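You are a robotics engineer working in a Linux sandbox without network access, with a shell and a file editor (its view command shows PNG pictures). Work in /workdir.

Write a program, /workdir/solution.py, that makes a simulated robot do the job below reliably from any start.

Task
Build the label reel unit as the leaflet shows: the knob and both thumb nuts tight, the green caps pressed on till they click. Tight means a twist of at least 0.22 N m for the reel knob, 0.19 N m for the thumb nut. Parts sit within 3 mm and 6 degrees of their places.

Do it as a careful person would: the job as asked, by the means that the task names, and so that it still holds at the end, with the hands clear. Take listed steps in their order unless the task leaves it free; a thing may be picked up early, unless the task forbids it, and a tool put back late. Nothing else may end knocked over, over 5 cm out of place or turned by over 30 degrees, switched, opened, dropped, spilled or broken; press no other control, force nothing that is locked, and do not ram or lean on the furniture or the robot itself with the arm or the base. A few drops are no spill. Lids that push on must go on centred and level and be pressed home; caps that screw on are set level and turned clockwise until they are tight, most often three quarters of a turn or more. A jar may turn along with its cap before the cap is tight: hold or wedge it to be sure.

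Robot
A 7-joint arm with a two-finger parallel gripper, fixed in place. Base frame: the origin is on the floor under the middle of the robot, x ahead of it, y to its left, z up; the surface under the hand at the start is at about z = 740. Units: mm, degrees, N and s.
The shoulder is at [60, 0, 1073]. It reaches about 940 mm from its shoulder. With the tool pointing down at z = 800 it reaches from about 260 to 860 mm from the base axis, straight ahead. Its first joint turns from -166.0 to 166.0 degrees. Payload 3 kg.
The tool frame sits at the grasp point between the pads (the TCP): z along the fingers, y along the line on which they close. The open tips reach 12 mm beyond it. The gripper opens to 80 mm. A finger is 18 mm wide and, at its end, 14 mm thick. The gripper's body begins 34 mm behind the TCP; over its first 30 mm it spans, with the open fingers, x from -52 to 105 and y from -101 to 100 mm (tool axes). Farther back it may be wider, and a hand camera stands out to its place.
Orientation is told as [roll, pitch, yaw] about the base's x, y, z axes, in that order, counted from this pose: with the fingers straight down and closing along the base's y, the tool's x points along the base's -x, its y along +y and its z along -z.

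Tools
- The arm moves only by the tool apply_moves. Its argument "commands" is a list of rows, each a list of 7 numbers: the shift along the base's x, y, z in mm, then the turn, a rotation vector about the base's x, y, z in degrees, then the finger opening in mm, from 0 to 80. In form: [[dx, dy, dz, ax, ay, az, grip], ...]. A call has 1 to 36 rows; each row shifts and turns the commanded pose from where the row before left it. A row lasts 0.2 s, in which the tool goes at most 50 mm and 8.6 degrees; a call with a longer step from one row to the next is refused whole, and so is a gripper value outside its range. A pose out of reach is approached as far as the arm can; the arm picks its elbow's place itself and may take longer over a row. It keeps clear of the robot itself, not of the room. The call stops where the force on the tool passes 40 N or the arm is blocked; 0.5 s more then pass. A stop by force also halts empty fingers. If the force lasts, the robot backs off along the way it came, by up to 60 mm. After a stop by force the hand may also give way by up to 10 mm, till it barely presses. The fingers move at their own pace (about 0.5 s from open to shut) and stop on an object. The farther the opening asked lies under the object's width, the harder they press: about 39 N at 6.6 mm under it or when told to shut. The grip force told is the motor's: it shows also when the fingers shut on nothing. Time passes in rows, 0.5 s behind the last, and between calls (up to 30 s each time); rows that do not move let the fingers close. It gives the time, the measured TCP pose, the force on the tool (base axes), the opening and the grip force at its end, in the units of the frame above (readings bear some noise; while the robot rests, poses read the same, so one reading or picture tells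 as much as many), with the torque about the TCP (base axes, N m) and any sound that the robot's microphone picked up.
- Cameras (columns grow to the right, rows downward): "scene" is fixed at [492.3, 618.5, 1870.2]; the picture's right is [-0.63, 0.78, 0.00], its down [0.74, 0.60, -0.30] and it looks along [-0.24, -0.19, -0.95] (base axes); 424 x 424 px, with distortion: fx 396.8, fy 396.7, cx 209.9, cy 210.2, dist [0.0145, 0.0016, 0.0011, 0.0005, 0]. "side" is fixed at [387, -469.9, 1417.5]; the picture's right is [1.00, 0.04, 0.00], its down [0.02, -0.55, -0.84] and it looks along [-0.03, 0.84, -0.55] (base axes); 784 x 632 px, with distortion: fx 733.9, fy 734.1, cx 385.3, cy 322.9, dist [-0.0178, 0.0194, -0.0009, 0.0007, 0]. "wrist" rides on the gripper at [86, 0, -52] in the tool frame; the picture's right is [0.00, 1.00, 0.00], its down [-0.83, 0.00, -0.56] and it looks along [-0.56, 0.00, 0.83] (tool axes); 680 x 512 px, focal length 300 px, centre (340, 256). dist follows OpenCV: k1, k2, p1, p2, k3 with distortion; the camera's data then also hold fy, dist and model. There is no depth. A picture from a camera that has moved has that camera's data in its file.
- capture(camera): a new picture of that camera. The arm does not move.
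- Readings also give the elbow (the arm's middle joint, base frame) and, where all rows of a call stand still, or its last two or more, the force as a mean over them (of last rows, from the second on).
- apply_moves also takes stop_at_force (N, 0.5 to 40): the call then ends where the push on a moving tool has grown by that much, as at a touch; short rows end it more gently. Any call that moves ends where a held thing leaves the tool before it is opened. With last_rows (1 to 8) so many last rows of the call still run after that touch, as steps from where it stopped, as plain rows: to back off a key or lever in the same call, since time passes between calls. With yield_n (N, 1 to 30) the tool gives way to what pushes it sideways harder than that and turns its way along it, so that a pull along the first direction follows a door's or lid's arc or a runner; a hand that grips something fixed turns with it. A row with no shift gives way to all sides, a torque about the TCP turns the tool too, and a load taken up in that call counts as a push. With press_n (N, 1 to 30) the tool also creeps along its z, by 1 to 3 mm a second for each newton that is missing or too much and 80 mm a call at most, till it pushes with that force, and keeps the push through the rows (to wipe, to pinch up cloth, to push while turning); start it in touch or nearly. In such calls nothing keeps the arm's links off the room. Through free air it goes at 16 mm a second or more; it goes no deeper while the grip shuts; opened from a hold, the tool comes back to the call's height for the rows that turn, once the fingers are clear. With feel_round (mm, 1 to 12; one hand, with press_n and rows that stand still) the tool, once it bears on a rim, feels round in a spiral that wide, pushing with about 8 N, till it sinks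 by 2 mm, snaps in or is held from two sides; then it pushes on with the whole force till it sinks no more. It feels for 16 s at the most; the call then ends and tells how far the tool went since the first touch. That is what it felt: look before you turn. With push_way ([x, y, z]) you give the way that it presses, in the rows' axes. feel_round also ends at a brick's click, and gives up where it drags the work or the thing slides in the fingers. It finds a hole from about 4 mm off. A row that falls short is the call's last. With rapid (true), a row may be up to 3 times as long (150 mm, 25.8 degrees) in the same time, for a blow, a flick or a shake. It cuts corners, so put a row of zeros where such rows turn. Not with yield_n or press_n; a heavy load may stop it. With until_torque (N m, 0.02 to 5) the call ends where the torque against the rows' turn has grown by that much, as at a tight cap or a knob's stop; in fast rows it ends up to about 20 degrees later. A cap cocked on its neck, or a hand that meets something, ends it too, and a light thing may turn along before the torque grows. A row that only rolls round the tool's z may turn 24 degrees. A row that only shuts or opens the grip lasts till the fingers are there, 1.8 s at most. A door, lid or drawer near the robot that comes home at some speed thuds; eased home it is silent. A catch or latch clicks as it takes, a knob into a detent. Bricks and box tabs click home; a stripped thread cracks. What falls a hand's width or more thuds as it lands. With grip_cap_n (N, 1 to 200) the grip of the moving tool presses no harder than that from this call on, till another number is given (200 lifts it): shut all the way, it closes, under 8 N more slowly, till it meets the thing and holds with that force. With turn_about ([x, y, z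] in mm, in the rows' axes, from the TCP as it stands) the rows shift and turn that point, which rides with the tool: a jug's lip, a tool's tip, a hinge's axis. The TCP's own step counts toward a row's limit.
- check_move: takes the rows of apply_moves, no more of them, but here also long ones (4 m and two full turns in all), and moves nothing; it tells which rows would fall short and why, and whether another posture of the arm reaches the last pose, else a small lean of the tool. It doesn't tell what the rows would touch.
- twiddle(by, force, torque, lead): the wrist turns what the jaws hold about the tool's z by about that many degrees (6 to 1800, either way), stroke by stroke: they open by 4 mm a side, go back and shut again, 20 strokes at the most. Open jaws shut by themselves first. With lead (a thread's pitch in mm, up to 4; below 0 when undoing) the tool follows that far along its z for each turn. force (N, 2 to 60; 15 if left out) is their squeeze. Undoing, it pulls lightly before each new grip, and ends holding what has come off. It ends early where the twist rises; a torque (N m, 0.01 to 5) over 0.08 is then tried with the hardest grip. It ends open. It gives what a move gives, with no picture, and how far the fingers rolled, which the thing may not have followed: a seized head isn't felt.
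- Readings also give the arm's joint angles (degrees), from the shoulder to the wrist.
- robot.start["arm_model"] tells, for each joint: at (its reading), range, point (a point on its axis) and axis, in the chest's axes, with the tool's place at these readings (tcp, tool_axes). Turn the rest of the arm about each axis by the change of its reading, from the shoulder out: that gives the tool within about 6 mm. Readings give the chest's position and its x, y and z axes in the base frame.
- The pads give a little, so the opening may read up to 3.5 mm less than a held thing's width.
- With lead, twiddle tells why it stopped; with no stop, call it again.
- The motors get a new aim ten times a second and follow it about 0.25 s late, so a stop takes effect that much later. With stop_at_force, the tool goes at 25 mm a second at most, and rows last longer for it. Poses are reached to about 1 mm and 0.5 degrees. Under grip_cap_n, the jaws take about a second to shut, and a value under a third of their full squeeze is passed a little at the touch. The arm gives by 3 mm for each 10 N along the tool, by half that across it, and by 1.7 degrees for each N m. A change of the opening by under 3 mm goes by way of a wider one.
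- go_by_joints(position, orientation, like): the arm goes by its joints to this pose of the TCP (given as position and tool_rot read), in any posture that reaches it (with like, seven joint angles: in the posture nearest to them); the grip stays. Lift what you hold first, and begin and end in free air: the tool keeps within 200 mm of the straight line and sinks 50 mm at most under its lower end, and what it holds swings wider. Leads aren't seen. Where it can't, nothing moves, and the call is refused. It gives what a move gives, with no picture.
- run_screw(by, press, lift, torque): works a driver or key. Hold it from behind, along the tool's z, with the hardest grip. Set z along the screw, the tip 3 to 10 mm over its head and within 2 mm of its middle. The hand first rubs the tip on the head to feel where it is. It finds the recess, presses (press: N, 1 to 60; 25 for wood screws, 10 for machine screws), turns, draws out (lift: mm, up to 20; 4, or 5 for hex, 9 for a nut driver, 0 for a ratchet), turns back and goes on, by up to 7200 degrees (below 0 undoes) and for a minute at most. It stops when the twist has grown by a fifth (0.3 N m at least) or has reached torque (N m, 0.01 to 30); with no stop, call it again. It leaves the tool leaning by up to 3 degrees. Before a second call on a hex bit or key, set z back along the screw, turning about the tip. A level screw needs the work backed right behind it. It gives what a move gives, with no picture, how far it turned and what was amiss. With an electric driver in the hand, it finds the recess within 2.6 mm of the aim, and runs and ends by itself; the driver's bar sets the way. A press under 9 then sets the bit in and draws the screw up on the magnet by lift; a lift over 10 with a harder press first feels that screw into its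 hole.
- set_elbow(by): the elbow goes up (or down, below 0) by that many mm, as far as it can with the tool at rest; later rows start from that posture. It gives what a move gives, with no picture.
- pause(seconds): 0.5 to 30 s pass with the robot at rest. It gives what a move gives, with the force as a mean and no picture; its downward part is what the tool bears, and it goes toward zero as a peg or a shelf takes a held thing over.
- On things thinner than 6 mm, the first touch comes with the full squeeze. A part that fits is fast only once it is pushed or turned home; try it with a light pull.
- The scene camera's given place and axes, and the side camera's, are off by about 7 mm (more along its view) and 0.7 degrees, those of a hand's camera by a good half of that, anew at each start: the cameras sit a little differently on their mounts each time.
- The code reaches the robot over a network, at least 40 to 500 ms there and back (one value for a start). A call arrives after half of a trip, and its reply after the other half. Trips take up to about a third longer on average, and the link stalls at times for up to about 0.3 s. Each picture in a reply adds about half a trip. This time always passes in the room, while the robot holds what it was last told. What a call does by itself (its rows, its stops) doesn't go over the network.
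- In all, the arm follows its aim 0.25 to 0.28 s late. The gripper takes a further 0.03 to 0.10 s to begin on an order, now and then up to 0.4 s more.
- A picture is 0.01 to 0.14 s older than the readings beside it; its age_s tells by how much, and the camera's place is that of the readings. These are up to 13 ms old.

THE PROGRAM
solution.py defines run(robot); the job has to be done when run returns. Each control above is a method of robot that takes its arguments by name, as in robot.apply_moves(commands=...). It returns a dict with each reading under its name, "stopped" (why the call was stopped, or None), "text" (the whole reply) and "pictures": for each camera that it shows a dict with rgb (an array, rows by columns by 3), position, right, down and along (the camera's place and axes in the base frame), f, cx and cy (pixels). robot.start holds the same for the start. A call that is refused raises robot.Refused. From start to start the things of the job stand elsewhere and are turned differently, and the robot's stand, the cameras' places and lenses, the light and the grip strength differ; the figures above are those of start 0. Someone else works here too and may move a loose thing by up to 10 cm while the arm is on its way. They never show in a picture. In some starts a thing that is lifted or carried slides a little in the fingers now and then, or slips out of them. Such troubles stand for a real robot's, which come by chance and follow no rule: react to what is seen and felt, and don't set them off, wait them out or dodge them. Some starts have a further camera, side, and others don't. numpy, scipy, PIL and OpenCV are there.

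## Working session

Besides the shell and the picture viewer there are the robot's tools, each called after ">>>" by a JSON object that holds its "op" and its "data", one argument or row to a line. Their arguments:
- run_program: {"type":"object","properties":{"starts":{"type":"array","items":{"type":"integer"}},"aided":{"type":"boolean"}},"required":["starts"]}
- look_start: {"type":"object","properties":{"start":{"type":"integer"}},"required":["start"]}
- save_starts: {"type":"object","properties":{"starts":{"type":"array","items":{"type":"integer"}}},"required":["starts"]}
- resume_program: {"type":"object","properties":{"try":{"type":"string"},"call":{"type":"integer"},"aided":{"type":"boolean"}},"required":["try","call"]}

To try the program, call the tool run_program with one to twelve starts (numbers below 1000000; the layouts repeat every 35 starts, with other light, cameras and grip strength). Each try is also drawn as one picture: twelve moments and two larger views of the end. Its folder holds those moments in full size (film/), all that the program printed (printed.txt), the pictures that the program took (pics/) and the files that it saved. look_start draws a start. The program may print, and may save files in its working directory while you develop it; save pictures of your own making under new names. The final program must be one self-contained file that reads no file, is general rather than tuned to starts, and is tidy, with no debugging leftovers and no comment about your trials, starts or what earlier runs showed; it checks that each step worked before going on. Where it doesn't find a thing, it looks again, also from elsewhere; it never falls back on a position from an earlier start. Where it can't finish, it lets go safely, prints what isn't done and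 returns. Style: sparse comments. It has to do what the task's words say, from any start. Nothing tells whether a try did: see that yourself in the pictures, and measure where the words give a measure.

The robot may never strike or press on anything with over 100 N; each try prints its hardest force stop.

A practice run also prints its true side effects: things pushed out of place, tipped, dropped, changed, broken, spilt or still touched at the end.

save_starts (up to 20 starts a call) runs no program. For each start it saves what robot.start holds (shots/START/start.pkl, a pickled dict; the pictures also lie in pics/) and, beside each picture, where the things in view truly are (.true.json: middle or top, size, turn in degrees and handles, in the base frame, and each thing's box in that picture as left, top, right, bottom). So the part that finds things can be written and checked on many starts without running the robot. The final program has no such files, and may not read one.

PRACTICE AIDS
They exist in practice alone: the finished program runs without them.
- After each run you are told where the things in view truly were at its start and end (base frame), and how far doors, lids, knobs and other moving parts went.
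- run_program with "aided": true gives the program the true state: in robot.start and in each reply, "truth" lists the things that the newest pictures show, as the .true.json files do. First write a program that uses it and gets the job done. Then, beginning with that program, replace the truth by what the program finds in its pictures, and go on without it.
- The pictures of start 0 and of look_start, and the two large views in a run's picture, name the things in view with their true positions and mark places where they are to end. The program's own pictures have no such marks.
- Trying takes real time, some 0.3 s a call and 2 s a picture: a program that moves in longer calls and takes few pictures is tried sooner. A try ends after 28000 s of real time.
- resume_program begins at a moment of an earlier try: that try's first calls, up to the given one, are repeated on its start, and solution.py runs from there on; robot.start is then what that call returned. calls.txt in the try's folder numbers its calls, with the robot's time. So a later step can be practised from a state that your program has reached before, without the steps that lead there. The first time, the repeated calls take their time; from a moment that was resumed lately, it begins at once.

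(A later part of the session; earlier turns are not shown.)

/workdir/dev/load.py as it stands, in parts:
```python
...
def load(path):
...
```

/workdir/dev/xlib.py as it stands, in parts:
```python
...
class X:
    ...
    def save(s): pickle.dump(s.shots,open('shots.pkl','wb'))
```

>>> {"op": "run_program", "data": {
  "starts": [200,201,202,203,204,205,206,207,208,209],
  "aided": false
}}

```text
start 200: the program ran to its end; ended at 1326 s after 488 calls; force stops 0; side effects: none; picture: runs/032_start200/film.png
truly, at the start (base frame, mm): spacer collar middle [223.0, 591.0, 747.0], turned -95.0 degrees; reel flange middle [466.0, 259.0, 751.0], turned -49.0 degrees; reel flange middle [290.0, 447.0, 751.0], turned 75.0 degrees; small label roll middle [614.0, 413.0, 770.0], turned 60.0 degrees; label sensor middle [402.0, 594.0, 763.0], turned 84.0 degrees; drive roller middle [503.0, 174.0, 772.0], turned 23.0 degrees; pressure roller middle [588.0, 97.0, 777.0], turned -91.0 degrees; guide roller middle [535.0, 141.0, 772.0], turned 19.0 degrees; guide roller middle [568.0, 163.0, 772.0], turned 21.0 degrees; bearing bar middle [457.0, 132.0, 747.0], turned -39.0 degrees; reel knob middle [399.0, 491.0, 750.0], turned 178.0 degrees; thumb nut middle [365.0, 314.0, 748.0], turned -163.0 degrees; thumb nut middle [714.0, 307.0, 748.0], turned 7.0 degrees; shaft cap middle [835.0, 291.0, 748.0], turned -120.0 degrees; shaft cap middle [542.0, 58.0, 748.0], turned 31.0 degrees
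truly, at the end (base frame, mm): spacer collar middle [484.0, 406.0, 767.0], turned -124.0 degrees; reel flange middle [484.0, 405.0, 849.0], turned -62.0 degrees; reel flange middle [483.0, 406.0, 785.0], turned 60.0 degrees; small label roll middle [483.0, 405.0, 808.0], turned 75.0 degrees; label sensor middle [440.0, 347.0, 783.0], turned 135.0 degrees; drive roller middle [537.0, 281.0, 794.0], turned 61.0 degrees; pressure roller middle [555.0, 263.0, 794.0], turned 37.0 degrees; guide roller middle [579.0, 353.0, 794.0], turned 34.0 degrees; guide roller middle [629.0, 303.0, 794.0], turned 22.0 degrees; bearing bar middle [546.0, 273.0, 835.0], turned -45.0 degrees; reel knob middle [484.0, 406.0, 870.0], turned -128.0 degrees; thumb nut middle [581.0, 238.0, 850.0], turned -179.0 degrees; thumb nut middle [512.0, 307.0, 850.0], turned -15.0 degrees; shaft cap middle [629.0, 303.0, 835.0], turned -123.0 degrees; shaft cap middle [579.0, 353.0, 835.0], turned 45.0 degrees; roller tray middle [735.0, 169.0, 750.0], turned -45.0 degrees

start 201: the program ran to its end; ended at 1185 s after 539 calls; force stops 0; side effects: none; picture: runs/032_start201/film.png
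truly, at the start (base frame, mm): spacer collar middle [420.0, 563.0, 747.0], turned -130.0 degrees; reel flange middle [300.0, 527.0, 751.0], turned -103.0 degrees; reel flange middle [399.0, 698.0, 751.0], turned -87.0 degrees; small label roll middle [369.0, 260.0, 770.0], turned -12.0 degrees; label sensor middle [479.0, 633.0, 763.0], turned -104.0 degrees; drive roller middle [536.0, 173.0, 772.0], turned -164.0 degrees; pressure roller middle [756.0, 373.0, 772.0], turned 64.0 degrees; guide roller middle [847.0, 149.0, 772.0], turned 148.0 degrees; guide roller middle [651.0, 491.0, 772.0], turned 60.0 degrees; bearing bar middle [459.0, 227.0, 747.0], turned 26.0 degrees; reel knob middle [191.0, 600.0, 750.0], turned -89.0 degrees; thumb nut middle [437.0, 327.0, 748.0], turned 96.0 degrees; thumb nut middle [633.0, 229.0, 750.0], turned 46.0 degrees; shaft cap middle [728.0, 160.0, 748.0], turned 131.0 degrees; shaft cap middle [803.0, 259.0, 748.0], turned -173.0 degrees; small parts tray middle [648.0, 150.0, 744.0], turned -45.0 degrees
truly, at the end (base frame, mm): spacer collar middle [484.0, 477.0, 767.0], turned -166.0 degrees; reel flange middle [484.0, 476.0, 785.0], turned -125.0 degrees; reel flange middle [483.0, 476.0, 849.0], turned -109.0 degrees; small label roll middle [484.0, 477.0, 808.0], turned -4.0 degrees; label sensor middle [439.0, 418.0, 783.0], turned -45.0 degrees; drive roller middle [537.0, 352.0, 794.0], turned 128.0 degrees; pressure roller middle [556.0, 334.0, 794.0], turned 169.0 degrees; guide roller middle [579.0, 423.0, 794.0], turned 170.0 degrees; guide roller middle [629.0, 374.0, 794.0], turned 66.0 degrees; bearing bar middle [546.0, 344.0, 835.0], turned -45.0 degrees; reel knob middle [484.0, 477.0, 870.0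], turned -143.0 degrees; thumb nut middle [21.0, 204.0, 56.0], turned 170.0 degrees; thumb nut middle [633.0, 229.0, 750.0], turned 46.0 degrees; shaft cap middle [629.0, 374.0, 835.0], turned 139.0 degrees; shaft cap middle [579.0, 424.0, 835.0], turned -76.0 degrees; leaflet middle [746.0, 587.0, 873.0], turned -45.0 degrees
Stopped: the thumb nut is nowhere to be seen. Not done: thumb nut, thumb nut

start 202: the program ran to its end; ended at 1436 s after 544 calls; force stops 0; side effects: none; picture: runs/032_start202/film.png
truly, at the start (base frame, mm): spacer collar middle [477.0, 552.0, 747.0], turned 87.0 degrees; reel flange middle [189.0, 723.0, 751.0], turned 4.0 degrees; reel flange middle [26.0, 633.0, 751.0], turned 172.0 degrees; small label roll middle [410.0, 607.0, 770.0], turned -105.0 degrees; label sensor middle [37.0, 761.0, 763.0], turned -25.0 degrees; drive roller middle [637.0, 510.0, 772.0], turned -149.0 degrees; pressure roller middle [527.0, 519.0, 772.0], turned 132.0 degrees; guide roller middle [585.0, 465.0, 772.0], turned -28.0 degrees; guide roller middle [457.0, 300.0, 777.0], turned -5.0 degrees; bearing bar middle [228.0, 494.0, 747.0], turned 150.0 degrees; reel knob middle [358.0, 676.0, 750.0], turned -30.0 degrees; thumb nut middle [322.0, 370.0, 748.0], turned -126.0 degrees; thumb nut middle [349.0, 210.0, 748.0], turned 85.0 degrees; shaft cap middle [297.0, 327.0, 748.0], turned 95.0 degrees; shaft cap middle [640.0, 405.0, 748.0], turned -150.0 degrees; small parts tray middle [468.0, 294.0, 744.0], turned -35.0 degrees
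truly, at the end (base frame, mm): spacer collar middle [271.0, 618.0, 767.0], turned 124.0 degrees; reel flange middle [272.0, 618.0, 785.0], turned -31.0 degrees; reel flange middle [272.0, 618.0, 849.0], turned 127.0 degrees; small label roll middle [271.0, 618.0, 808.0], turned -120.0 degrees; label sensor middle [227.0, 559.0, 783.0], turned -45.0 degrees; drive roller middle [325.0, 494.0, 794.0], turned -74.0 degrees; pressure roller middle [343.0, 475.0, 794.0], turned -138.0 degrees; guide roller middle [417.0, 515.0, 794.0], turned -29.0 degrees; guide roller middle [367.0, 565.0, 794.0], turned -13.0 degrees; bearing bar middle [334.0, 485.0, 835.0], turned -45.0 degrees; reel knob middle [272.0, 618.0, 870.0], turned -77.0 degrees; thumb nut middle [368.0, 450.0, 850.0], turned -167.0 degrees; thumb nut middle [300.0, 519.0, 850.0], turned 60.0 degrees; shaft cap middle [367.0, 565.0, 835.0], turned 58.0 degrees; shaft cap middle [416.0, 515.0, 835.0], turned -54.0 degrees; roller tray middle [523.0, 381.0, 750.0], turned -45.0 degrees

start 203: the program ran to its end; ended at 1414 s after 559 calls; force stops 0; side effects: none; picture: runs/032_start203/film.png
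truly, at the start (base frame, mm): spacer collar middle [161.0, 812.0, 747.0], turned 73.0 degrees; reel flange middle [208.0, 441.0, 751.0], turned -73.0 degrees; reel flange middle [18.0, 602.0, 751.0], turned 162.0 degrees; small label roll middle [232.0, 622.0, 770.0], turned -6.0 degrees; label sensor middle [100.0, 750.0, 763.0], turned 68.0 degrees; drive roller middle [466.0, 139.0, 772.0], turned -79.0 degrees; pressure roller middle [276.0, 272.0, 772.0], turned -15.0 degrees; guide roller middle [413.0, 216.0, 772.0], turned 49.0 degrees; guide roller middle [471.0, 335.0, 772.0], turned 65.0 degrees; bearing bar middle [344.0, 354.0, 747.0], turned 135.0 degrees; reel knob middle [445.0, 574.0, 750.0], turned 89.0 degrees; thumb nut middle [616.0, 416.0, 748.0], turned 125.0 degrees; thumb nut middle [815.0, 319.0, 748.0], turned -25.0 degrees; shaft cap middle [691.0, 209.0, 748.0], turned -27.0 degrees; shaft cap middle [562.0, 439.0, 748.0], turned -20.0 degrees; small parts tray middle [506.0, 221.0, 744.0], turned -45.0 degrees
truly, at the end (base frame, mm): spacer collar middle [342.0, 548.0, 767.0], turned 33.0 degrees; reel flange middle [342.0, 547.0, 849.0], turned -103.0 degrees; reel flange middle [342.0, 547.0, 785.0], turned 110.0 degrees; small label roll middle [341.0, 548.0, 808.0], turned -36.0 degrees; label sensor middle [298.0, 488.0, 783.0], turned -45.0 degrees; drive roller middle [396.0, 424.0, 794.0], turned 33.0 degrees; pressure roller middle [413.0, 405.0, 794.0], turned 53.0 degrees; guide roller middle [437.0, 494.0, 794.0], turned 49.0 degrees; guide roller middle [487.0, 445.0, 794.0], turned 21.0 degrees; bearing bar middle [405.0, 415.0, 835.0], turned -45.0 degrees; reel knob middle [342.0, 547.0, 870.0], turned 59.0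 degrees; thumb nut middle [371.0, 448.0, 850.0], turned 103.0 degrees; thumb nut middle [439.0, 380.0, 850.0], turned -39.0 degrees; shaft cap middle [438.0, 494.0, 835.0], turned 19.0 degrees; shaft cap middle [487.0, 445.0, 835.0], turned -19.0 degrees; roller tray middle [593.0, 310.0, 750.0], turned -45.0 degrees

start 204: the program ran to its end; ended at 1357 s after 473 calls; force stops 0; side effects: none; picture: runs/032_start204/film.png
truly, at the start (base frame, mm): spacer collar middle [397.0, 591.0, 747.0], turned 140.0 degrees; reel flange middle [295.0, 317.0, 751.0], turned -133.0 degrees; reel flange middle [221.0, 443.0, 751.0], turned -162.0 degrees; small label roll middle [367.0, 396.0, 770.0], turned -84.0 degrees; label sensor middle [318.0, 485.0, 763.0], turned 164.0 degrees; drive roller middle [798.0, 217.0, 772.0], turned 95.0 degrees; pressure roller middle [463.0, 80.0, 772.0], turned 102.0 degrees; guide roller middle [537.0, 27.0, 772.0], turned 152.0 degrees; guide roller middle [513.0, 111.0, 772.0], turned -45.0 degrees; bearing bar middle [431.0, 202.0, 747.0], turned 119.0 degrees; reel knob middle [507.0, 652.0, 750.0], turned 137.0 degrees; thumb nut middle [655.0, -64.0, 748.0], turned 146.0 degrees; thumb nut middle [876.0, 219.0, 748.0], turned -134.0 degrees; shaft cap middle [556.0, 141.0, 748.0], turned 89.0 degrees; shaft cap middle [839.0, -66.0, 748.0], turned -116.0 degrees
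truly, at the end (base frame, mm): spacer collar middle [519.0, 371.0, 767.0], turned 128.0 degrees; reel flange middle [519.0, 371.0, 785.0], turned -145.0 degrees; reel flange middle [519.0, 370.0, 849.0], turned 178.0 degrees; small label roll middle [520.0, 371.0, 808.0], turned -91.0 degrees; label sensor middle [475.0, 312.0, 783.0], turned 135.0 degrees; drive roller middle [572.0, 246.0, 794.0], turned -145.0 degrees; pressure roller middle [590.0, 228.0, 794.0], turned -131.0 degrees; guide roller middle [663.0, 268.0, 794.0], turned -163.0 degrees; guide roller middle [615.0, 318.0, 794.0], turned -20.0 degrees; bearing bar middle [582.0, 237.0, 835.0], turned 135.0 degrees; reel knob middle [519.0, 371.0, 870.0], turned 156.0 degrees; thumb nut middle [547.0, 272.0, 850.0], turned 167.0 degrees; thumb nut middle [616.0, 203.0, 850.0], turned -123.0 degrees; shaft cap middle [664.0, 268.0, 835.0], turned 104.0 degrees; shaft cap middle [614.0, 317.0, 835.0], turned 31.0 degrees; roller tray middle [770.0, 134.0, 750.0], turned -45.0 degrees

start 205: the program ran to its end; ended at 1411 s after 586 calls; force stops 1, the hardest at 40 N; side effects: none; picture: runs/032_start205/film.png
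truly, at the start (base frame, mm): spacer collar middle [669.0, 386.0, 747.0], turned 106.0 degrees; reel flange middle [322.0, 661.0, 751.0], turned 32.0 degrees; reel flange middle [210.0, 547.0, 751.0], turned 94.0 degrees; small label roll middle [544.0, 488.0, 770.0], turned 71.0 degrees; label sensor middle [134.0, 479.0, 763.0], turned -35.0 degrees; drive roller middle [781.0, 63.0, 772.0], turned -55.0 degrees; pressure roller middle [731.0, 78.0, 772.0], turned -173.0 degrees; guide roller middle [481.0, 134.0, 772.0], turned -162.0 degrees; guide roller middle [614.0, -15.0, 772.0], turned 39.0 degrees; bearing bar middle [378.0, 240.0, 747.0], turned -150.0 degrees; reel knob middle [385.0, 504.0, 750.0], turned 22.0 degrees; thumb nut middle [549.0, 25.0, 748.0], turned -4.0 degrees; thumb nut middle [430.0, 200.0, 748.0], turned -118.0 degrees; shaft cap middle [828.0, 387.0, 748.0], turned -86.0 degrees; shaft cap middle [515.0, 101.0, 748.0], turned -73.0 degrees; small parts tray middle [612.0, 115.0, 744.0], turned -45.0 degrees
truly, at the end (base frame, mm): spacer collar middle [449.0, 441.0, 767.0], turned 96.0 degrees; reel flange middle [448.0, 441.0, 849.0], turned 1.0 degrees; reel flange middle [448.0, 441.0, 785.0], turned 64.0 degrees; small label roll middle [448.0, 441.0, 808.0], turned 63.0 degrees; label sensor middle [403.0, 382.0, 783.0], turned -45.0 degrees; drive roller middle [501.0, 317.0, 794.0], turned 73.0 degrees; pressure roller middle [520.0, 299.0, 794.0], turned -45.0 degrees; guide roller middle [593.0, 339.0, 794.0], turned -132.0 degrees; guide roller middle [544.0, 388.0, 794.0], turned 70.0 degrees; bearing bar middle [511.0, 308.0, 835.0], turned 135.0 degrees; reel knob middle [448.0, 441.0, 870.0], turned 52.0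 degrees; thumb nut middle [545.0, 274.0, 850.0], turned 12.0 degrees; thumb nut middle [477.0, 342.0, 850.0], turned -143.0 degrees; shaft cap middle [593.0, 339.0, 835.0], turned -23.0 degrees; shaft cap middle [544.0, 388.0, 835.0], turned -57.0 degrees; roller tray middle [699.0, 204.0, 750.0], turned -45.0 degrees

start 206: the program ran to its end; ended at 1331 s after 504 calls; force stops 0; side effects: none; picture: runs/032_start206/film.png
truly, at the start (base frame, mm): spacer collar middle [396.0, 667.0, 747.0], turned 146.0 degrees; reel flange middle [333.0, 466.0, 751.0], turned -170.0 degrees; reel flange middle [297.0, 632.0, 751.0], turned 46.0 degrees; small label roll middle [553.0, 470.0, 770.0], turned 67.0 degrees; label sensor middle [466.0, 595.0, 763.0], turned 91.0 degrees; drive roller middle [440.0, 213.0, 772.0], turned 38.0 degrees; pressure roller middle [777.0, 272.0, 772.0], turned 91.0 degrees; guide roller middle [812.0, 194.0, 772.0], turned -137.0 degrees; guide roller middle [595.0, 277.0, 772.0], turned -5.0 degrees; bearing bar middle [338.0, 291.0, 747.0], turned -153.0 degrees; reel knob middle [197.0, 419.0, 750.0], turned 21.0 degrees; thumb nut middle [599.0, 405.0, 748.0], turned -102.0 degrees; thumb nut middle [663.0, 336.0, 748.0], turned -4.0 degrees; shaft cap middle [556.0, 69.0, 748.0], turned -174.0 degrees; shaft cap middle [409.0, 275.0, 748.0], turned -20.0 degrees
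truly, at the end (base frame, mm): spacer collar middle [448.0, 442.0, 767.0], turned 130.0 degrees; reel flange middle [449.0, 442.0, 849.0], turned 108.0 degrees; reel flange middle [448.0, 441.0, 785.0], turned 24.0 degrees; small label roll middle [448.0, 442.0, 808.0], turned 67.0 degrees; label sensor middle [404.0, 383.0, 783.0], turned 135.0 degrees; drive roller middle [502.0, 317.0, 794.0], turned 143.0 degrees; pressure roller middle [520.0, 299.0, 794.0], turned -157.0 degrees; guide roller middle [544.0, 389.0, 794.0], turned -122.0 degrees; guide roller middle [594.0, 339.0, 794.0], turned 3.0 degrees; bearing bar middle [510.0, 308.0, 835.0], turned 135.0 degrees; reel knob middle [448.0, 441.0, 870.0], turned -38.0 degrees; thumb nut middle [545.0, 274.0, 850.0], turned -131.0 degrees; thumb nut middle [477.0, 342.0, 850.0], turned 41.0 degrees; shaft cap middle [544.0, 388.0, 835.0], turned -59.0 degrees; shaft cap middle [593.0, 339.0, 835.0], turned -64.0 degrees; roller tray middle [699.0, 204.0, 750.0], turned -45.0 degrees

start 207: the program ran to its end; ended at 1501 s after 586 calls; force stops 0; side effects: none; picture: runs/032_start207/film.png
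truly, at the start (base frame, mm): spacer collar middle [422.0, 562.0, 747.0], turned 57.0 degrees; reel flange middle [219.0, 407.0, 751.0], turned -121.0 degrees; reel flange middle [145.0, 538.0, 751.0], turned 145.0 degrees; small label roll middle [214.0, 633.0, 770.0], turned -130.0 degrees; label sensor middle [294.0, 308.0, 763.0], turned -175.0 degrees; drive roller middle [703.0, 306.0, 772.0], turned 82.0 degrees; pressure roller middle [548.0, 461.0, 772.0], turned -92.0 degrees; guide roller middle [803.0, 87.0, 772.0], turned 43.0 degrees; guide roller middle [375.0, 180.0, 772.0], turned -56.0 degrees; bearing bar middle [426.0, 286.0, 747.0], turned 131.0 degrees; reel knob middle [316.0, 557.0, 750.0], turned -91.0 degrees; thumb nut middle [860.0, 102.0, 748.0], turned -21.0 degrees; thumb nut middle [793.0, 299.0, 748.0], turned 124.0 degrees; shaft cap middle [613.0, 404.0, 748.0], turned 76.0 degrees; shaft cap middle [463.0, 98.0, 748.0], turned 142.0 degrees; small parts tray middle [612.0, 115.0, 744.0], turned -45.0 degrees
truly, at the end (base frame, mm): spacer collar middle [448.0, 441.0, 767.0], turned 31.0 degrees; reel flange middle [448.0, 441.0, 785.0], turned -144.0 degrees; reel flange middle [448.0, 441.0, 849.0], turned 107.0 degrees; small label roll middle [448.0, 441.0, 808.0], turned -160.0 degrees; label sensor middle [404.0, 382.0, 783.0], turned 136.0 degrees; drive roller middle [502.0, 317.0, 794.0], turned -165.0 degrees; pressure roller middle [520.0, 299.0, 794.0], turned -151.0 degrees; guide roller middle [593.0, 338.0, 794.0], turned 81.0 degrees; guide roller middle [544.0, 389.0, 794.0], turned -56.0 degrees; bearing bar middle [511.0, 308.0, 835.0], turned -45.0 degrees; reel knob middle [448.0, 441.0, 870.0],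 turned -139.0 degrees; thumb nut middle [545.0, 274.0, 850.0], turned -7.0 degrees; thumb nut middle [477.0, 342.0, 850.0], turned 53.0 degrees; shaft cap middle [593.0, 339.0, 835.0], turned 47.0 degrees; shaft cap middle [544.0, 388.0, 835.0], turned -98.0 degrees; roller tray middle [699.0, 204.0, 750.0], turned -45.0 degrees

start 208: the program ran to its end; ended at 1338 s after 490 calls; force stops 0; side effects: none; picture: runs/032_start208/film.png
truly, at the start (base frame, mm): spacer collar middle [512.0, 633.0, 747.0], turned -101.0 degrees; reel flange middle [590.0, 508.0, 751.0], turned -35.0 degrees; reel flange middle [213.0, 460.0, 751.0], turned 143.0 degrees; small label roll middle [370.0, 587.0, 770.0], turned -114.0 degrees; label sensor middle [305.0, 723.0, 763.0], turned -85.0 degrees; drive roller middle [740.0, 145.0, 772.0], turned -51.0 degrees; pressure roller middle [725.0, 25.0, 772.0], turned 58.0 degrees; guide roller middle [463.0, 200.0, 772.0], turned -152.0 degrees; guide roller middle [743.0, 394.0, 772.0], turned 42.0 degrees; bearing bar middle [409.0, 380.0, 747.0], turned 141.0 degrees; reel knob middle [280.0, 544.0, 750.0], turned 95.0 degrees; thumb nut middle [364.0, 331.0, 748.0], turned 44.0 degrees; thumb nut middle [802.0, 74.0, 748.0], turned -132.0 degrees; shaft cap middle [675.0, 475.0, 748.0], turned 176.0 degrees; shaft cap middle [536.0, 114.0, 748.0], turned 139.0 degrees
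truly, at the end (base frame, mm): spacer collar middle [484.0, 477.0, 767.0], turned -106.0 degrees; reel flange middle [484.0, 477.0, 785.0], turned -34.0 degrees; reel flange middle [484.0, 477.0, 849.0], turned 113.0 degrees; small label roll middle [483.0, 477.0, 808.0], turned -130.0 degrees; label sensor middle [439.0, 417.0, 783.0], turned -45.0 degrees; drive roller middle [537.0, 352.0, 794.0], turned 69.0 degrees; pressure roller middle [555.0, 334.0, 794.0], turned -167.0 degrees; guide roller middle [628.0, 374.0, 794.0], turned -137.0 degrees; guide roller middle [579.0, 423.0, 794.0], turned 43.0 degrees; bearing bar middle [546.0, 343.0, 835.0], turned -45.0 degrees; reel knob middle [484.0, 477.0, 870.0], turned 47.0 degrees; thumb nut middle [581.0, 309.0, 850.0], turned 12.0 degrees; thumb nut middle [512.0, 378.0, 850.0], turned -123.0 degrees; shaft cap middle [629.0, 374.0, 835.0], turned 177.0 degrees; shaft cap middle [579.0, 424.0, 835.0], turned -98.0 degrees; roller tray middle [735.0, 240.0, 750.0], turned -45.0 degrees

start 209: the program ran to its end; ended at 1510 s after 539 calls; force stops 0; side effects: none; picture: runs/032_start209/film.png
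truly, at the start (base frame, mm): spacer collar middle [721.0, 389.0, 747.0], turned -104.0 degrees; reel flange middle [527.0, 29.0, 751.0], turned 45.0 degrees; reel flange middle [506.0, 361.0, 751.0], turned 134.0 degrees; small label roll middle [774.0, 25.0, 770.0], turned 15.0 degrees; label sensor middle [699.0, 198.0, 763.0], turned 61.0 degrees; drive roller middle [474.0, -128.0, 772.0], turned -30.0 degrees; pressure roller middle [669.0, -383.0, 772.0], turned 151.0 degrees; guide roller middle [669.0, -121.0, 772.0], turned 119.0 degrees; guide roller middle [534.0, -91.0, 772.0], turned 175.0 degrees; bearing bar middle [454.0, -294.0, 747.0], turned -101.0 degrees; reel knob middle [767.0, 210.0, 750.0], turned 86.0 degrees; thumb nut middle [576.0, -228.0, 753.0], turned 19.0 degrees; thumb nut middle [658.0, -439.0, 748.0], turned -49.0 degrees; shaft cap middle [625.0, -282.0, 748.0], turned 74.0 degrees; shaft cap middle [861.0, -331.0, 748.0], turned -126.0 degrees; small parts tray middle [564.0, -252.0, 744.0], turned -90.0 degrees
truly, at the end (base frame, mm): spacer collar middle [679.0, 95.0, 767.0], turned -133.0 degrees; reel flange middle [679.0, 95.0, 849.0], turned 67.0 degrees; reel flange middle [679.0, 95.0, 785.0], turned 96.0 degrees; small label roll middle [679.0, 95.0, 808.0], turned 22.0 degrees; label sensor middle [606.0, 85.0, 783.0], turned 89.0 degrees; drive roller middle [629.0, -31.0, 794.0], turned 75.0 degrees; pressure roller middle [629.0, -56.0, 794.0], turned -94.0 degrees; guide roller middle [709.0, -80.0, 794.0], turned 119.0 degrees; guide roller middle [709.0, -10.0, 794.0], turned 168.0 degrees; bearing bar middle [630.0, -43.0, 835.0], turned -90.0 degrees; reel knob middle [679.0, 95.0, 870.0], turned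 42.0 degrees; thumb nut middle [629.0, -92.0, 850.0], turned 16.0 degrees; thumb nut middle [629.0, 5.0, 850.0], turned -18.0 degrees; shaft cap middle [709.0, -10.0, 835.0], turned 60.0 degrees; shaft cap middle [709.0, -80.0, 835.0], turned -12.0 degrees; roller tray middle [689.0, -250.0, 750.0], turned -90.0 degrees
```

```bash
cd /workdir; ls runs/032_start201 runs/032_start201/pics | head -20; head -c 1500 runs/032_start201/calls.txt; echo; grep -n -iE "left the tool|thud|force" runs/032_start201/calls.txt | grep -v "as was asked" | cut -c1-260 | tail -20
```

```text
runs/032_start201:
calls.txt
film
film.png
pics
printed.txt
solution.py

runs/032_start201/pics:
000_scene.json
000_scene.png
000_side.json
000_side.png
000_wrist.json
000_wrist.png
004_wrist.json
004_wrist.png
007_wrist.json
007_wrist.png
011_wrist.json
1 3.9 s apply_moves
2 5.1 s pause
3 5.2 s capture
4 7.6 s apply_moves
5 8.8 s pause
6 9.0 s capture
7 13.2 s apply_moves
8 14.4 s pause
9 14.6 s capture
10 18.4 s apply_moves
11 19.6 s pause
12 19.7 s capture
13 23.9 s apply_moves
14 25.1 s pause
15 25.3 s capture
16 29.7 s apply_moves
17 30.9 s pause
18 31.1 s capture
19 35.4 s apply_moves
20 39.1 s apply_moves
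21 40.3 s pause
22 40.5 s capture
23 43.1 s apply_moves
24 44.3 s pause
25 44.5 s capture
26 48.0 s apply_moves
27 49.2 s pause
28 49.4 s capture
29 52.8 s apply_moves
30 54.0 s pause
31 54.2 s capture
32 56.8 s apply_moves
33 58.0 s pause
34 58.1 s capture
35 61.3 s apply_moves
36 62.5 s pause
37 62.7 s capture
38 79.5 s apply_moves
39 80.7 s pause
40 80.8 s capture
41 84.3 s apply_moves
42 85.5 s pause
43 85.7 s capture
44 86.9 s apply_moves
45 89.8 s apply_moves
46 91.5 s apply_moves
47 92.7 s pause
48 94.2 s apply_moves
49 97.8 s apply_moves
50 99.0 s pause
51 99.2 s capture
52 102.5 s apply_moves
53 105.6 s apply_moves
54 108.7 s apply_moves
55 114.2 s apply_moves
56 115.7 s apply_moves
57 117.2 s apply_moves
58 118.4 s pause
59 118.6 s capture
60 122.1 s apply_moves
61 123.3 s pause
62 123.5 s capture
63 126.7 s apply_moves
64 127.9 s pause
65 128.1 s capture
66 129.3 s apply_moves
67 132.2 s apply_moves
68 133.7 s apply_moves
69 134.8 s pause
70 136.3 s apply_moves
71 140.2 s apply_moves
72 141.3 s pause
73 141.5 s capture
74 144.9 s apply_moves
75 148.0 s apply_moves
76 151.1 s apply_moves
77 157.6 s apply_mov
```

View /workdir/runs/032_start201/film.png

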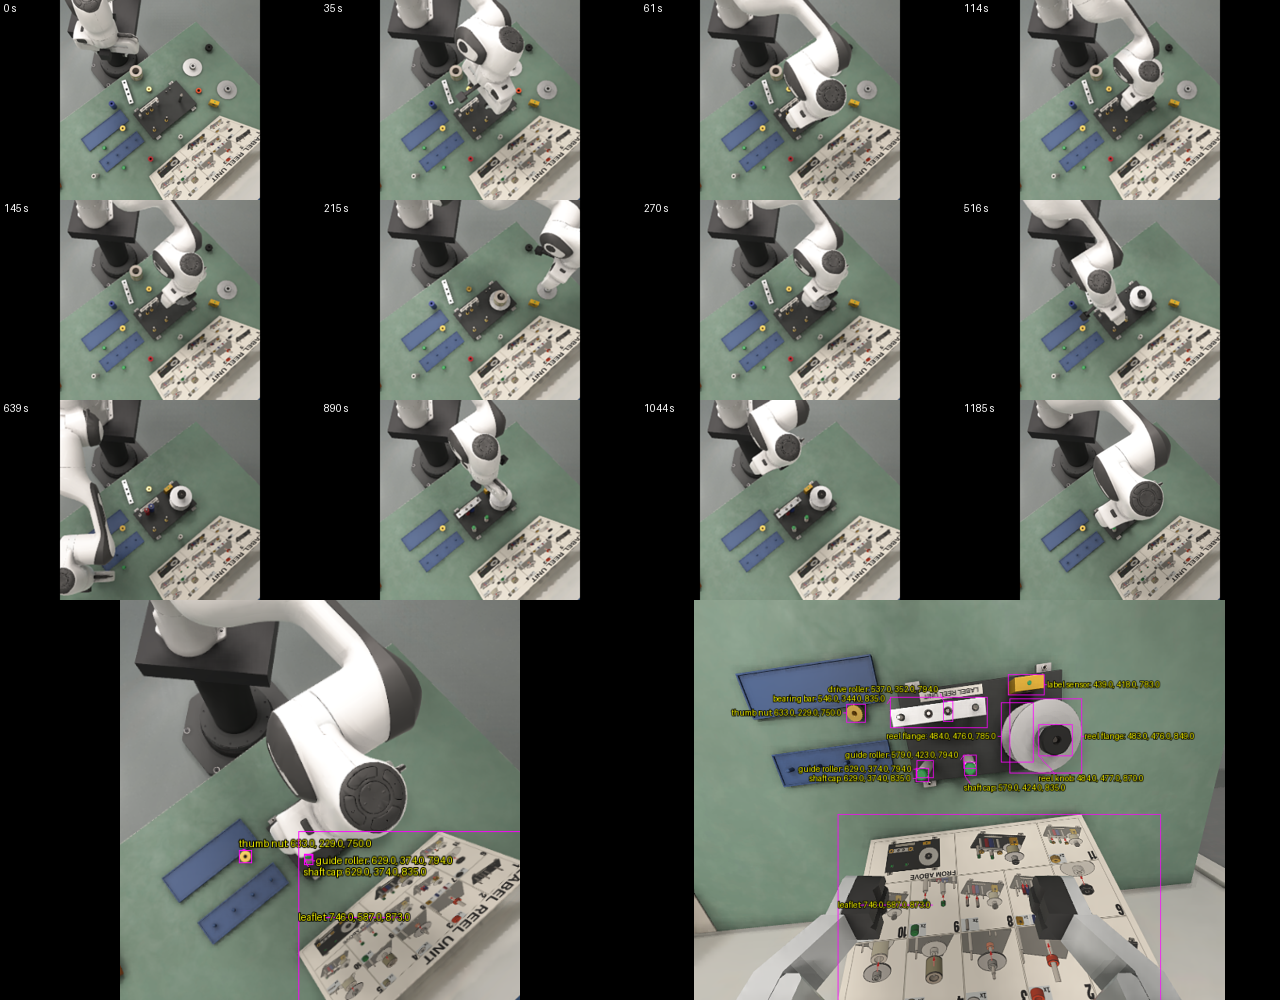

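```bash
cd /workdir; awk '$2>860 && $2<1000' runs/032_start201/calls.txt | awk '{printf "%s:%s:%s ",$1,$2,substr($4,1,3)}'; echo; ls runs/032_start201/pics/*.png | tail -42 | xargs -n1 basename | tr '\n' ' '; cat runs/032_start201/pics/004_wrist.json | head -c 600
```

```text
361:861.5:app 362:863.0:app 363:864.1:pau 364:865.6:app 365:868.6:app 366:869.7:app 367:872.4:pau 368:873.6:pau 369:873.8:cap 370:876.1:app 371:877.2:pau 372:877.4:cap 373:881.9:app 374:883.1:pau 375:883.3:cap 376:890.2:app 377:891.4:pau 378:891.6:cap 379:899.7:app 380:901.4:app 381:902.5:pau 382:902.7:cap 383:909.6:app 384:910.8:pau 385:911.0:cap 386:915.0:app 387:916.2:pau 388:916.4:cap 389:922.8:app 390:924.0:pau 391:924.1:cap 392:932.2:app 393:933.1:app 394:934.2:pau 395:934.4:cap 396:940.2:app 397:941.4:pau 398:941.5:cap 399:944.4:app 400:945.6:pau 401:945.8:cap 402:949.6:app 403:950.8:pau 404:951.0:cap 405:954.4:app 406:956.3:app 407:957.5:pau 408:957.7:cap 409:960.5:app 410:962.5:app 411:963.6:pau 412:963.8:cap 413:967.3:app 414:968.5:pau 415:968.6:cap 416:972.2:app 417:973.4:pau 418:973.6:cap 419:976.6:app 420:977.8:pau 421:978.0:cap 422:981.8:app 423:983.0:pau 424:983.2:cap 425:986.9:app 426:988.0:pau 427:988.2:cap 428:991.1:app 429:992.3:pau 430:992.4:cap 431:995.9:app 432:997.1:pau 433:997.2:cap 434:999.4:app 
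451_wrist.png 455_wrist.png 459_wrist.png 462_wrist.png 465_wrist.png 468_wrist.png 471_wrist.png 474_wrist.png 478_wrist.png 481_wrist.png 486_wrist.png 489_wrist.png 492_wrist.png 496_wrist.png 499_wrist.png 502_wrist.png 506_wrist.png 509_wrist.png 512_wrist.png 515_wrist.png 518_wrist.png 521_wrist.png 524_wrist.png 527_wrist.png 530_wrist.png 533_wrist.png 538_wrist.png 542_wrist.png 545_wrist.png 549_wrist.png 552_wrist.png 555_wrist.png 558_wrist.png 562_wrist.png 565_wrist.png 568_wrist.png 571_wrist.png 575_wrist.png 578_wrist.png 582_wrist.png 585_wrist.png 588_wrist.png {"position": [491.1, 374.2, 1174.0], "right": [-0.6545, 0.756, -0.0002], "down": [0.7464, 0.6463, 0.1585], "along": [0.12, 0.1036, -0.9874], "f": 299.5, "cx": 340.0, "cy": 256.0, "age_s": 0.038}
```

```bash
cd /workdir; cat > dev/strip.py <<'E'
import sys,glob,json,numpy as np
from PIL import Image,ImageDraw
run,t0,t1=sys.argv[1],float(sys.argv[2]),float(sys.argv[3])
caps=[(int(l.split()[0]),float(l.split()[1])) for l in open(f'/workdir/runs/{run}/calls.txt') if 'capture' in l]
pics=sorted(glob.glob(f'/workdir/runs/{run}/pics/*_wrist.png'))[1:]
print(len(caps),len(pics))
sel=[(c,p) for c,p in zip(caps,pics) if t0<=c[1]<=t1][:12]
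W,H=453,341; im=Image.new('RGB',(W*3,H*((len(sel)+2)//3)))
for k,(c,p) in enumerate(sel):
    a=Image.open(p).resize((W,H)); ImageDraw.Draw(a).text((4,4),f'{c} {p[-13:-10]}',fill='red'); im.paste(a,(W*(k%3),H*(k//3)))
    print(c,json.load(open(p[:-3]+'json'))['position'])
im.save('/workdir/dev/t.png')
E
python3 dev/strip.py 032_start201 845 912; awk '$2>835 && $2<875' runs/032_start201/calls.txt | awk '{printf "%s:%s:%s ",$1,$2,substr($4,1,3)}'
```

```text
120 120
(353, 845.6) [483.6, 403.6, 919.4]
(356, 853.0) [402.4, 298.4, 1027.1]
(359, 857.5) [368.1, 275.9, 848.7]
(369, 873.8) [447.0, 315.9, 975.7]
(372, 877.4) [418.3, 301.0, 1041.7]
(375, 883.3) [587.6, 279.4, 1035.2]
(378, 891.6) [415.9, 456.2, 1036.0]
(382, 902.7) [619.5, 438.8, 1040.9]
(385, 911.0) [424.5, 313.0, 1122.5]
348:836.6:app 349:840.9:app 350:842.8:app 351:844.3:app 352:845.5:pau 353:845.6:cap 354:851.6:app 355:852.8:pau 356:853.0:cap 357:856.1:app 358:857.3:pau 359:857.5:cap 360:858.6:app 361:861.5:app 362:863.0:app 363:864.1:pau 364:865.6:app 365:868.6:app 366:869.7:app 367:872.4:pau 368:873.6:pau 369:873.8:cap 
```

View /workdir/dev/t.png

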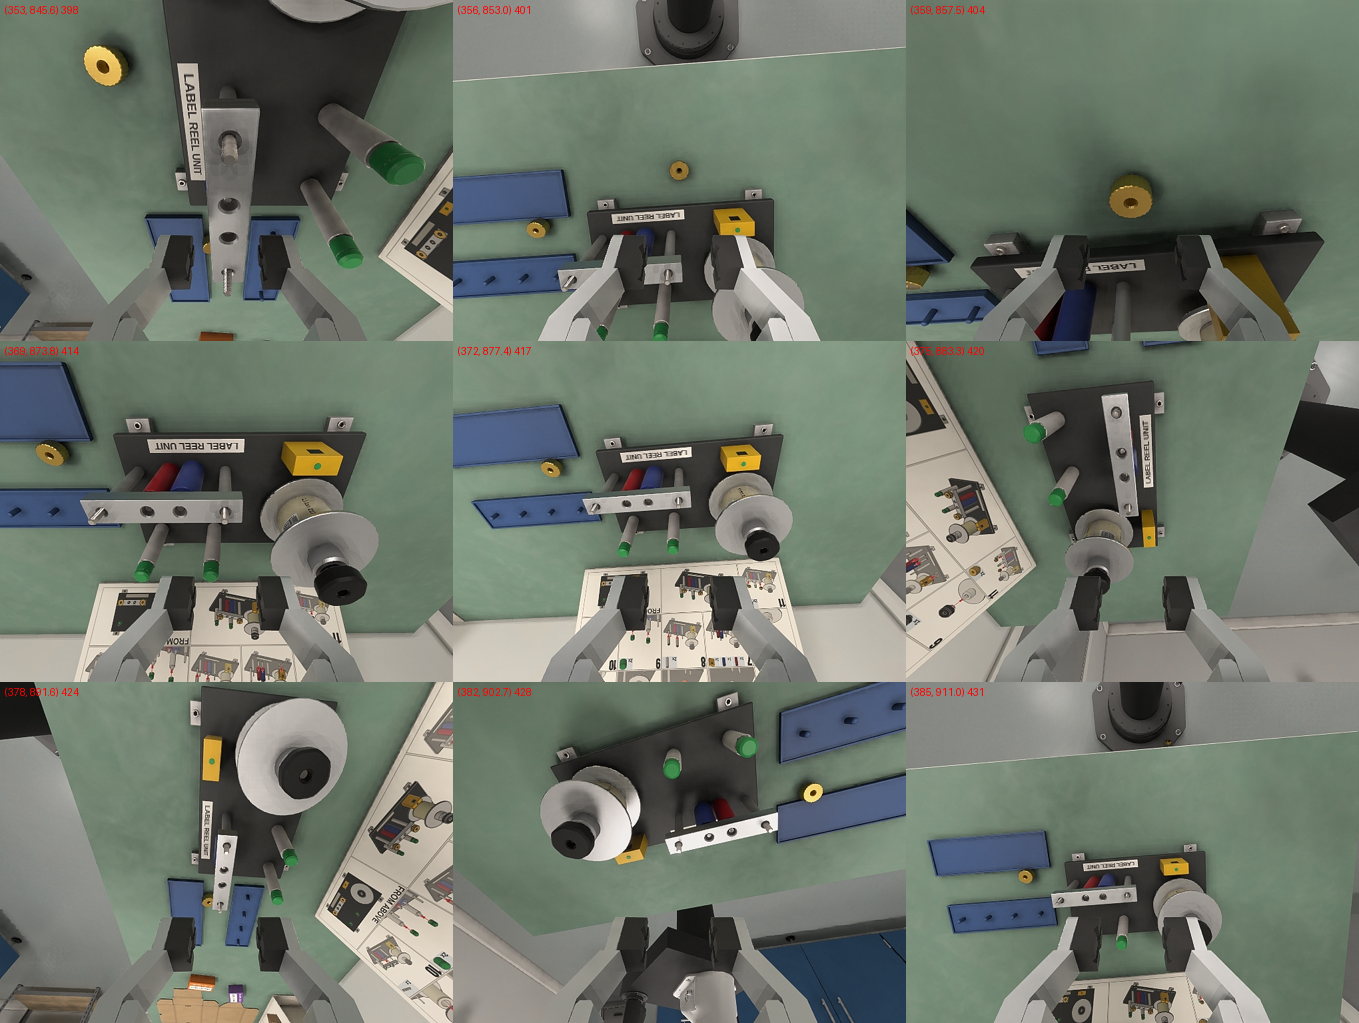

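```bash
cd /workdir; awk '{c=substr($4,1,1); if(c=="c") printf "c%d ",$2; else printf "%s",c}' runs/032_start205/calls.txt; echo; echo; grep -h SLIPPED runs/0{20,22,23,24,29,30,31}*/log.txt | wc -l; for d in runs/0{29,30,31}*; do [ -f $d/log.txt ] && awk -v d=$(basename $d) '/==/{k=$3" "$4} /SLIPPED/{print d,k,$0; f=1} /find/&&f{print "      ->",$0; f=0}' $d/log.txt; done | cut -c1-130 | head -70
```

```text
apc5 apc9 apc14 apc19 apc24 aspc30 aapc39 apc43 apc47 apc52 apc56 apc60 apc78 apc83 aaapaapc96 aaaaaapc115 apc119 apc124 aaapaapc137 aaaapc150 apc154 apc158 aaapaapc170 aaaaapc188 apc192 apc196 apc200 apc204 aaapaapc218 aaaapc230 apc234 apc242 aaapaapc255 aaaaapc268 apc273 aaapaapc286 aaaaapc298 aaatttapc467 aaaaapaaaaaaaaaaaaaaaaaaapc502 apc506 aaapaapc521 aaaaaaapc544 apc551 apc554 aaapaapc569 aaaaaapc589 apc594 apc599 aaapaapc613 aaaaapc626 apc632 apc636 aaapaapc651 aaaaaapc671 apc676 apc680 aaapaapc693 aaaaapc710 apc715 apc720 aaapaapc734 aaaaapc746 apc750 apc759 aaapaapc773 aaaaapc786 apc789 aaapaapc802 aaaaapc814 apc818 apc822 aaapaapc834 aaaaapc849 apc855 apc859 aaapaapc871 aaaaaapc886 aaatttapc1049 aaaapaaaaaaaaaaaaaaaaaaaaaaaaaaaaaaaaaaaaaaatapc1107 aaaapaaaaaaaaaaaaaaaaaaaaaaaaaaaaaaaaaaaaapaaaapaaaapaaaapaaaapaaaapc1190 apc1194 aaapaapc1207 aaaaapc1220 aaaatttapc1389 aaapaaaaaaaaaaaaaaaaa

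35
030_start89 drive roller 207|563|74   SLIPPED [43.2 39.9 158.8] from [29.6 125.6 12.0]
      -> 215|576|76   find drive roller 0.46 0.55 [796.3 -104.3 753.1] FALLEN
031_start114 pressure roller 205|579|74   SLIPPED [190.1 -218.9 62.7] from [190.5 -218.5 12.0]
      -> 213|593|75   find pressure roller 0.91 0.91 [419.2 395.2 771.8] 
031_start129 aside reel 49|114|51   SLIPPED [-159.1 35.9 103.8] from [-62.8 123.4 -9.5]
      -> 57|127|52   find reel knob 0.85 0.85 [612.7 641.8 750.5] 
031_start130 drive roller 213|632|71   SLIPPED [53.5 -38.1 178.5] from [103.4 -135.7 12.0]
      -> 236|687|74   find drive roller 0.85 0.85 [513.5 213.0 772.4] 
031_start136 guide roller 282|705|79   SLIPPED [114.7 75.1 156.1] from [356.7 97.1 12.0]
      -> 290|720|80   find guide roller 0.91 0.91 [688.8 310.8 772.1] 
031_start136 thumb nut 425|984|101   SLIPPED [104.9 62.2 121.7] from [150.5 92.1 -11.5]
      -> 433|999|102   find thumb nut 0.84 0.84 [902.8 386.7 748.6] 
```

```bash
cd /workdir; cat dev/ed.py; sed -n 1,40p dev/t_all.py | cut -c1-220; grep -n "def hand_points" -A16 dev/src/*.py | cut -d- -f3- | cut -c1-160; grep -n "def hand_boxes" -A16 dev/src/10_view.py | cut -c1-160
```

```text
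def sub(p,old,new,cnt=1):
    s=open(p).read(); assert old in s,(p,old); open(p,'w').write(s.replace(old,new,cnt))
def between(p,a,b,new):
    s=open(p).read(); i=s.index(a); j=s.index(b,i) if b else len(s); open(p,'w').write(s[:i]+new+s[j:])
H,V,L,A,P,B,G,W,U=['/workdir/dev/src/'+n+'.py' for n in '00_head 10_view 20_plate 30_arm 40_parts 50_bench 55_grasp 60_worker 70_build'.split()]
exec(open('/workdir/dev/dbg.py').read())
SY=pickle.load(open('/workdir/dev/synth.pkl','rb'))
def synth(i):
    class R: start=pickle.load(open(f"/workdir/shots/{i}/start.pkl",'rb'))
    w=Builder(R); _ARM[0]=None; b=w.bench=Bench.__new__(Bench); b.plate=pl=Frame(*SY[i]['plate']); b.z=740.; b.parts=[]; b.unit=[]
    b.grid=pl.outward(ground_grid(Relief.LOW,Relief.HIGH,Relief.CELL,-20)); b.fixed=Relief(pl,np.full(b.grid.shape[:2],740,np.float32)); b.add_plate()
    g=pl.inward(b.grid); b.top=((g[...,0]>-428)&(g[...,0]<700)&(g[...,1]>-262)&(g[...,1]<380)).astype(np.uint8)
    lf=SY[i]['leaflet']; foot=Frame(*lf) if lf else pl.carry(level_frame(-10,178,-20,0))
    q=pl.inward(foot.origin)
    if q[1]<165 or q[1]>200: foot=pl.carry(level_frame(np.clip(q[0],-75,50),176,-20,0))
    x,y,_=np.moveaxis(foot.inward(b.grid),-1,0); b.fixed.raise_to(b.z+np.clip(y+2.5,0,156)*np.tan(np.radians(60))*(np.abs(x)<218)*(y<300))
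    for t in truth(i):
        k=[k for k in KINDS if t['name'].endswith(k.name)]
        if k:
            k=k[0]; yaw=t['yaw']
            if k in (BAR,SENSOR):
                long_x=t['size'][0]>t['size'][1]; yaw+=0 if long_x==(k is BAR) else 90
            b.parts.append(Part(k,k.about(np.array(t['centre']),turn('z',yaw)@turn('x',t.get('tilt',0)))))
        elif 'tray' in t['name']:
            f=level_frame(*t['centre'][:2],740,t['yaw']); L,Wd=t['size'][:2]
            ss=[block(L,Wd,0,5)]+[block(L,4,0,8.5,(0,s*(Wd/2-2))) for s in (-1,1)]+[block(4,Wd,0,8.5,(s*(L/2-2),0)) for s in (-1,1)]
            if 'roller' in t['name']: ss+=[cylinder(4,0,21,middle=(x,0)) for x in (-78,-26,26,78)]
            for s in ss: b.fixed.add(f.outward(s.corners()))
    return w,b
if __name__=='__main__':
  for i in map(int,sys.argv[1:] or range(35)):
    w,b=synth(i); out=[]; t0=time.time()
    for seat in STEPS:
        try: part=w.choose(seat)
        except Trouble: out.append('?'); continue
        su=w.suits(seat,part); g=w.planner.plan(part,su,b.relief(part))
        if g.pose is None: out.append(f'NONE:{seat.kind.name}')
        else:
            d=su(in_hand(part,hand_frame(g.pose))); out.append(f'{g.cost:.0f}'+('' if d else f'*{seat.kind.name}'))
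        part.fitted=True; part.frame=w.frame(seat,seat.height)
    print(i,' '.join(out),f'{time.time()-t0:.0f}s',flush=True)
dev/src/10_view.py:21:def hand_points(opening):
    """Points all over the fingers, and all over the rest of the hand, in the tool frame."""
    def skin(box, spacing):
        lines = [np.linspace(low, high, int((high - low) / spacing) + 2) for low, high in box.T]
        points = np.stack(np.meshgrid(*lines), axis=-1).reshape(-1, 3)
        return points[((points == box[0]) | (points == box[1])).any(1)]

    boxes = hand_boxes(opening)
    return np.concatenate([skin(box, 6) for box in boxes[:6]]), np.concatenate([skin(box, 16) for box in boxes[6:]])


class View:
    """A picture with its camera; hand and opening are given for the wrist camera."""
    DECODE = ((np.arange(256) / 255.0) ** 2.2).astype(np.float32)

    def __init__(self, picture, hand=None, opening=80.0):
        self.rgb = np.asarray(picture["rgb"], np.uint8)
1:def hand_boxes(opening):
2-    """The hand as boxes (low corner, high corner) in the tool frame, fingers first."""
3-    half = opening / 2
4-    boxes = []
5-    for side in (-1, 1):
6-        for width, inner, outer, back, front in ((9, 0, 14, -8, 12), (10, 8, 21, -16, -8), (11, 8, 26, -34, -16)):
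7-            y0, y1 = sorted((side * (half + inner), side * (half + outer)))
8-            boxes.append(((-width, y0, back), (width, y1, front)))
9-    boxes += [((-21, -102, -50), (21, 102, -34)), ((-27, -103, -80), (27, 103, -50)),
10-              ((-33, -103, -125), (33, 103, -80)), ((-53, -17, -80), (-25, 17, -41)),
11-              ((69, -15, -84), (106, 15, -45)), ((25, -10, -106), (80, 10, -68)),
12-              ((-46, -46, -290), (46, 46, -110))]
13-    return np.array(boxes, float)
14-
15-
16-def box_corners(box):
17-    return np.array(list(itertools.product(*np.transpose(box))))
```

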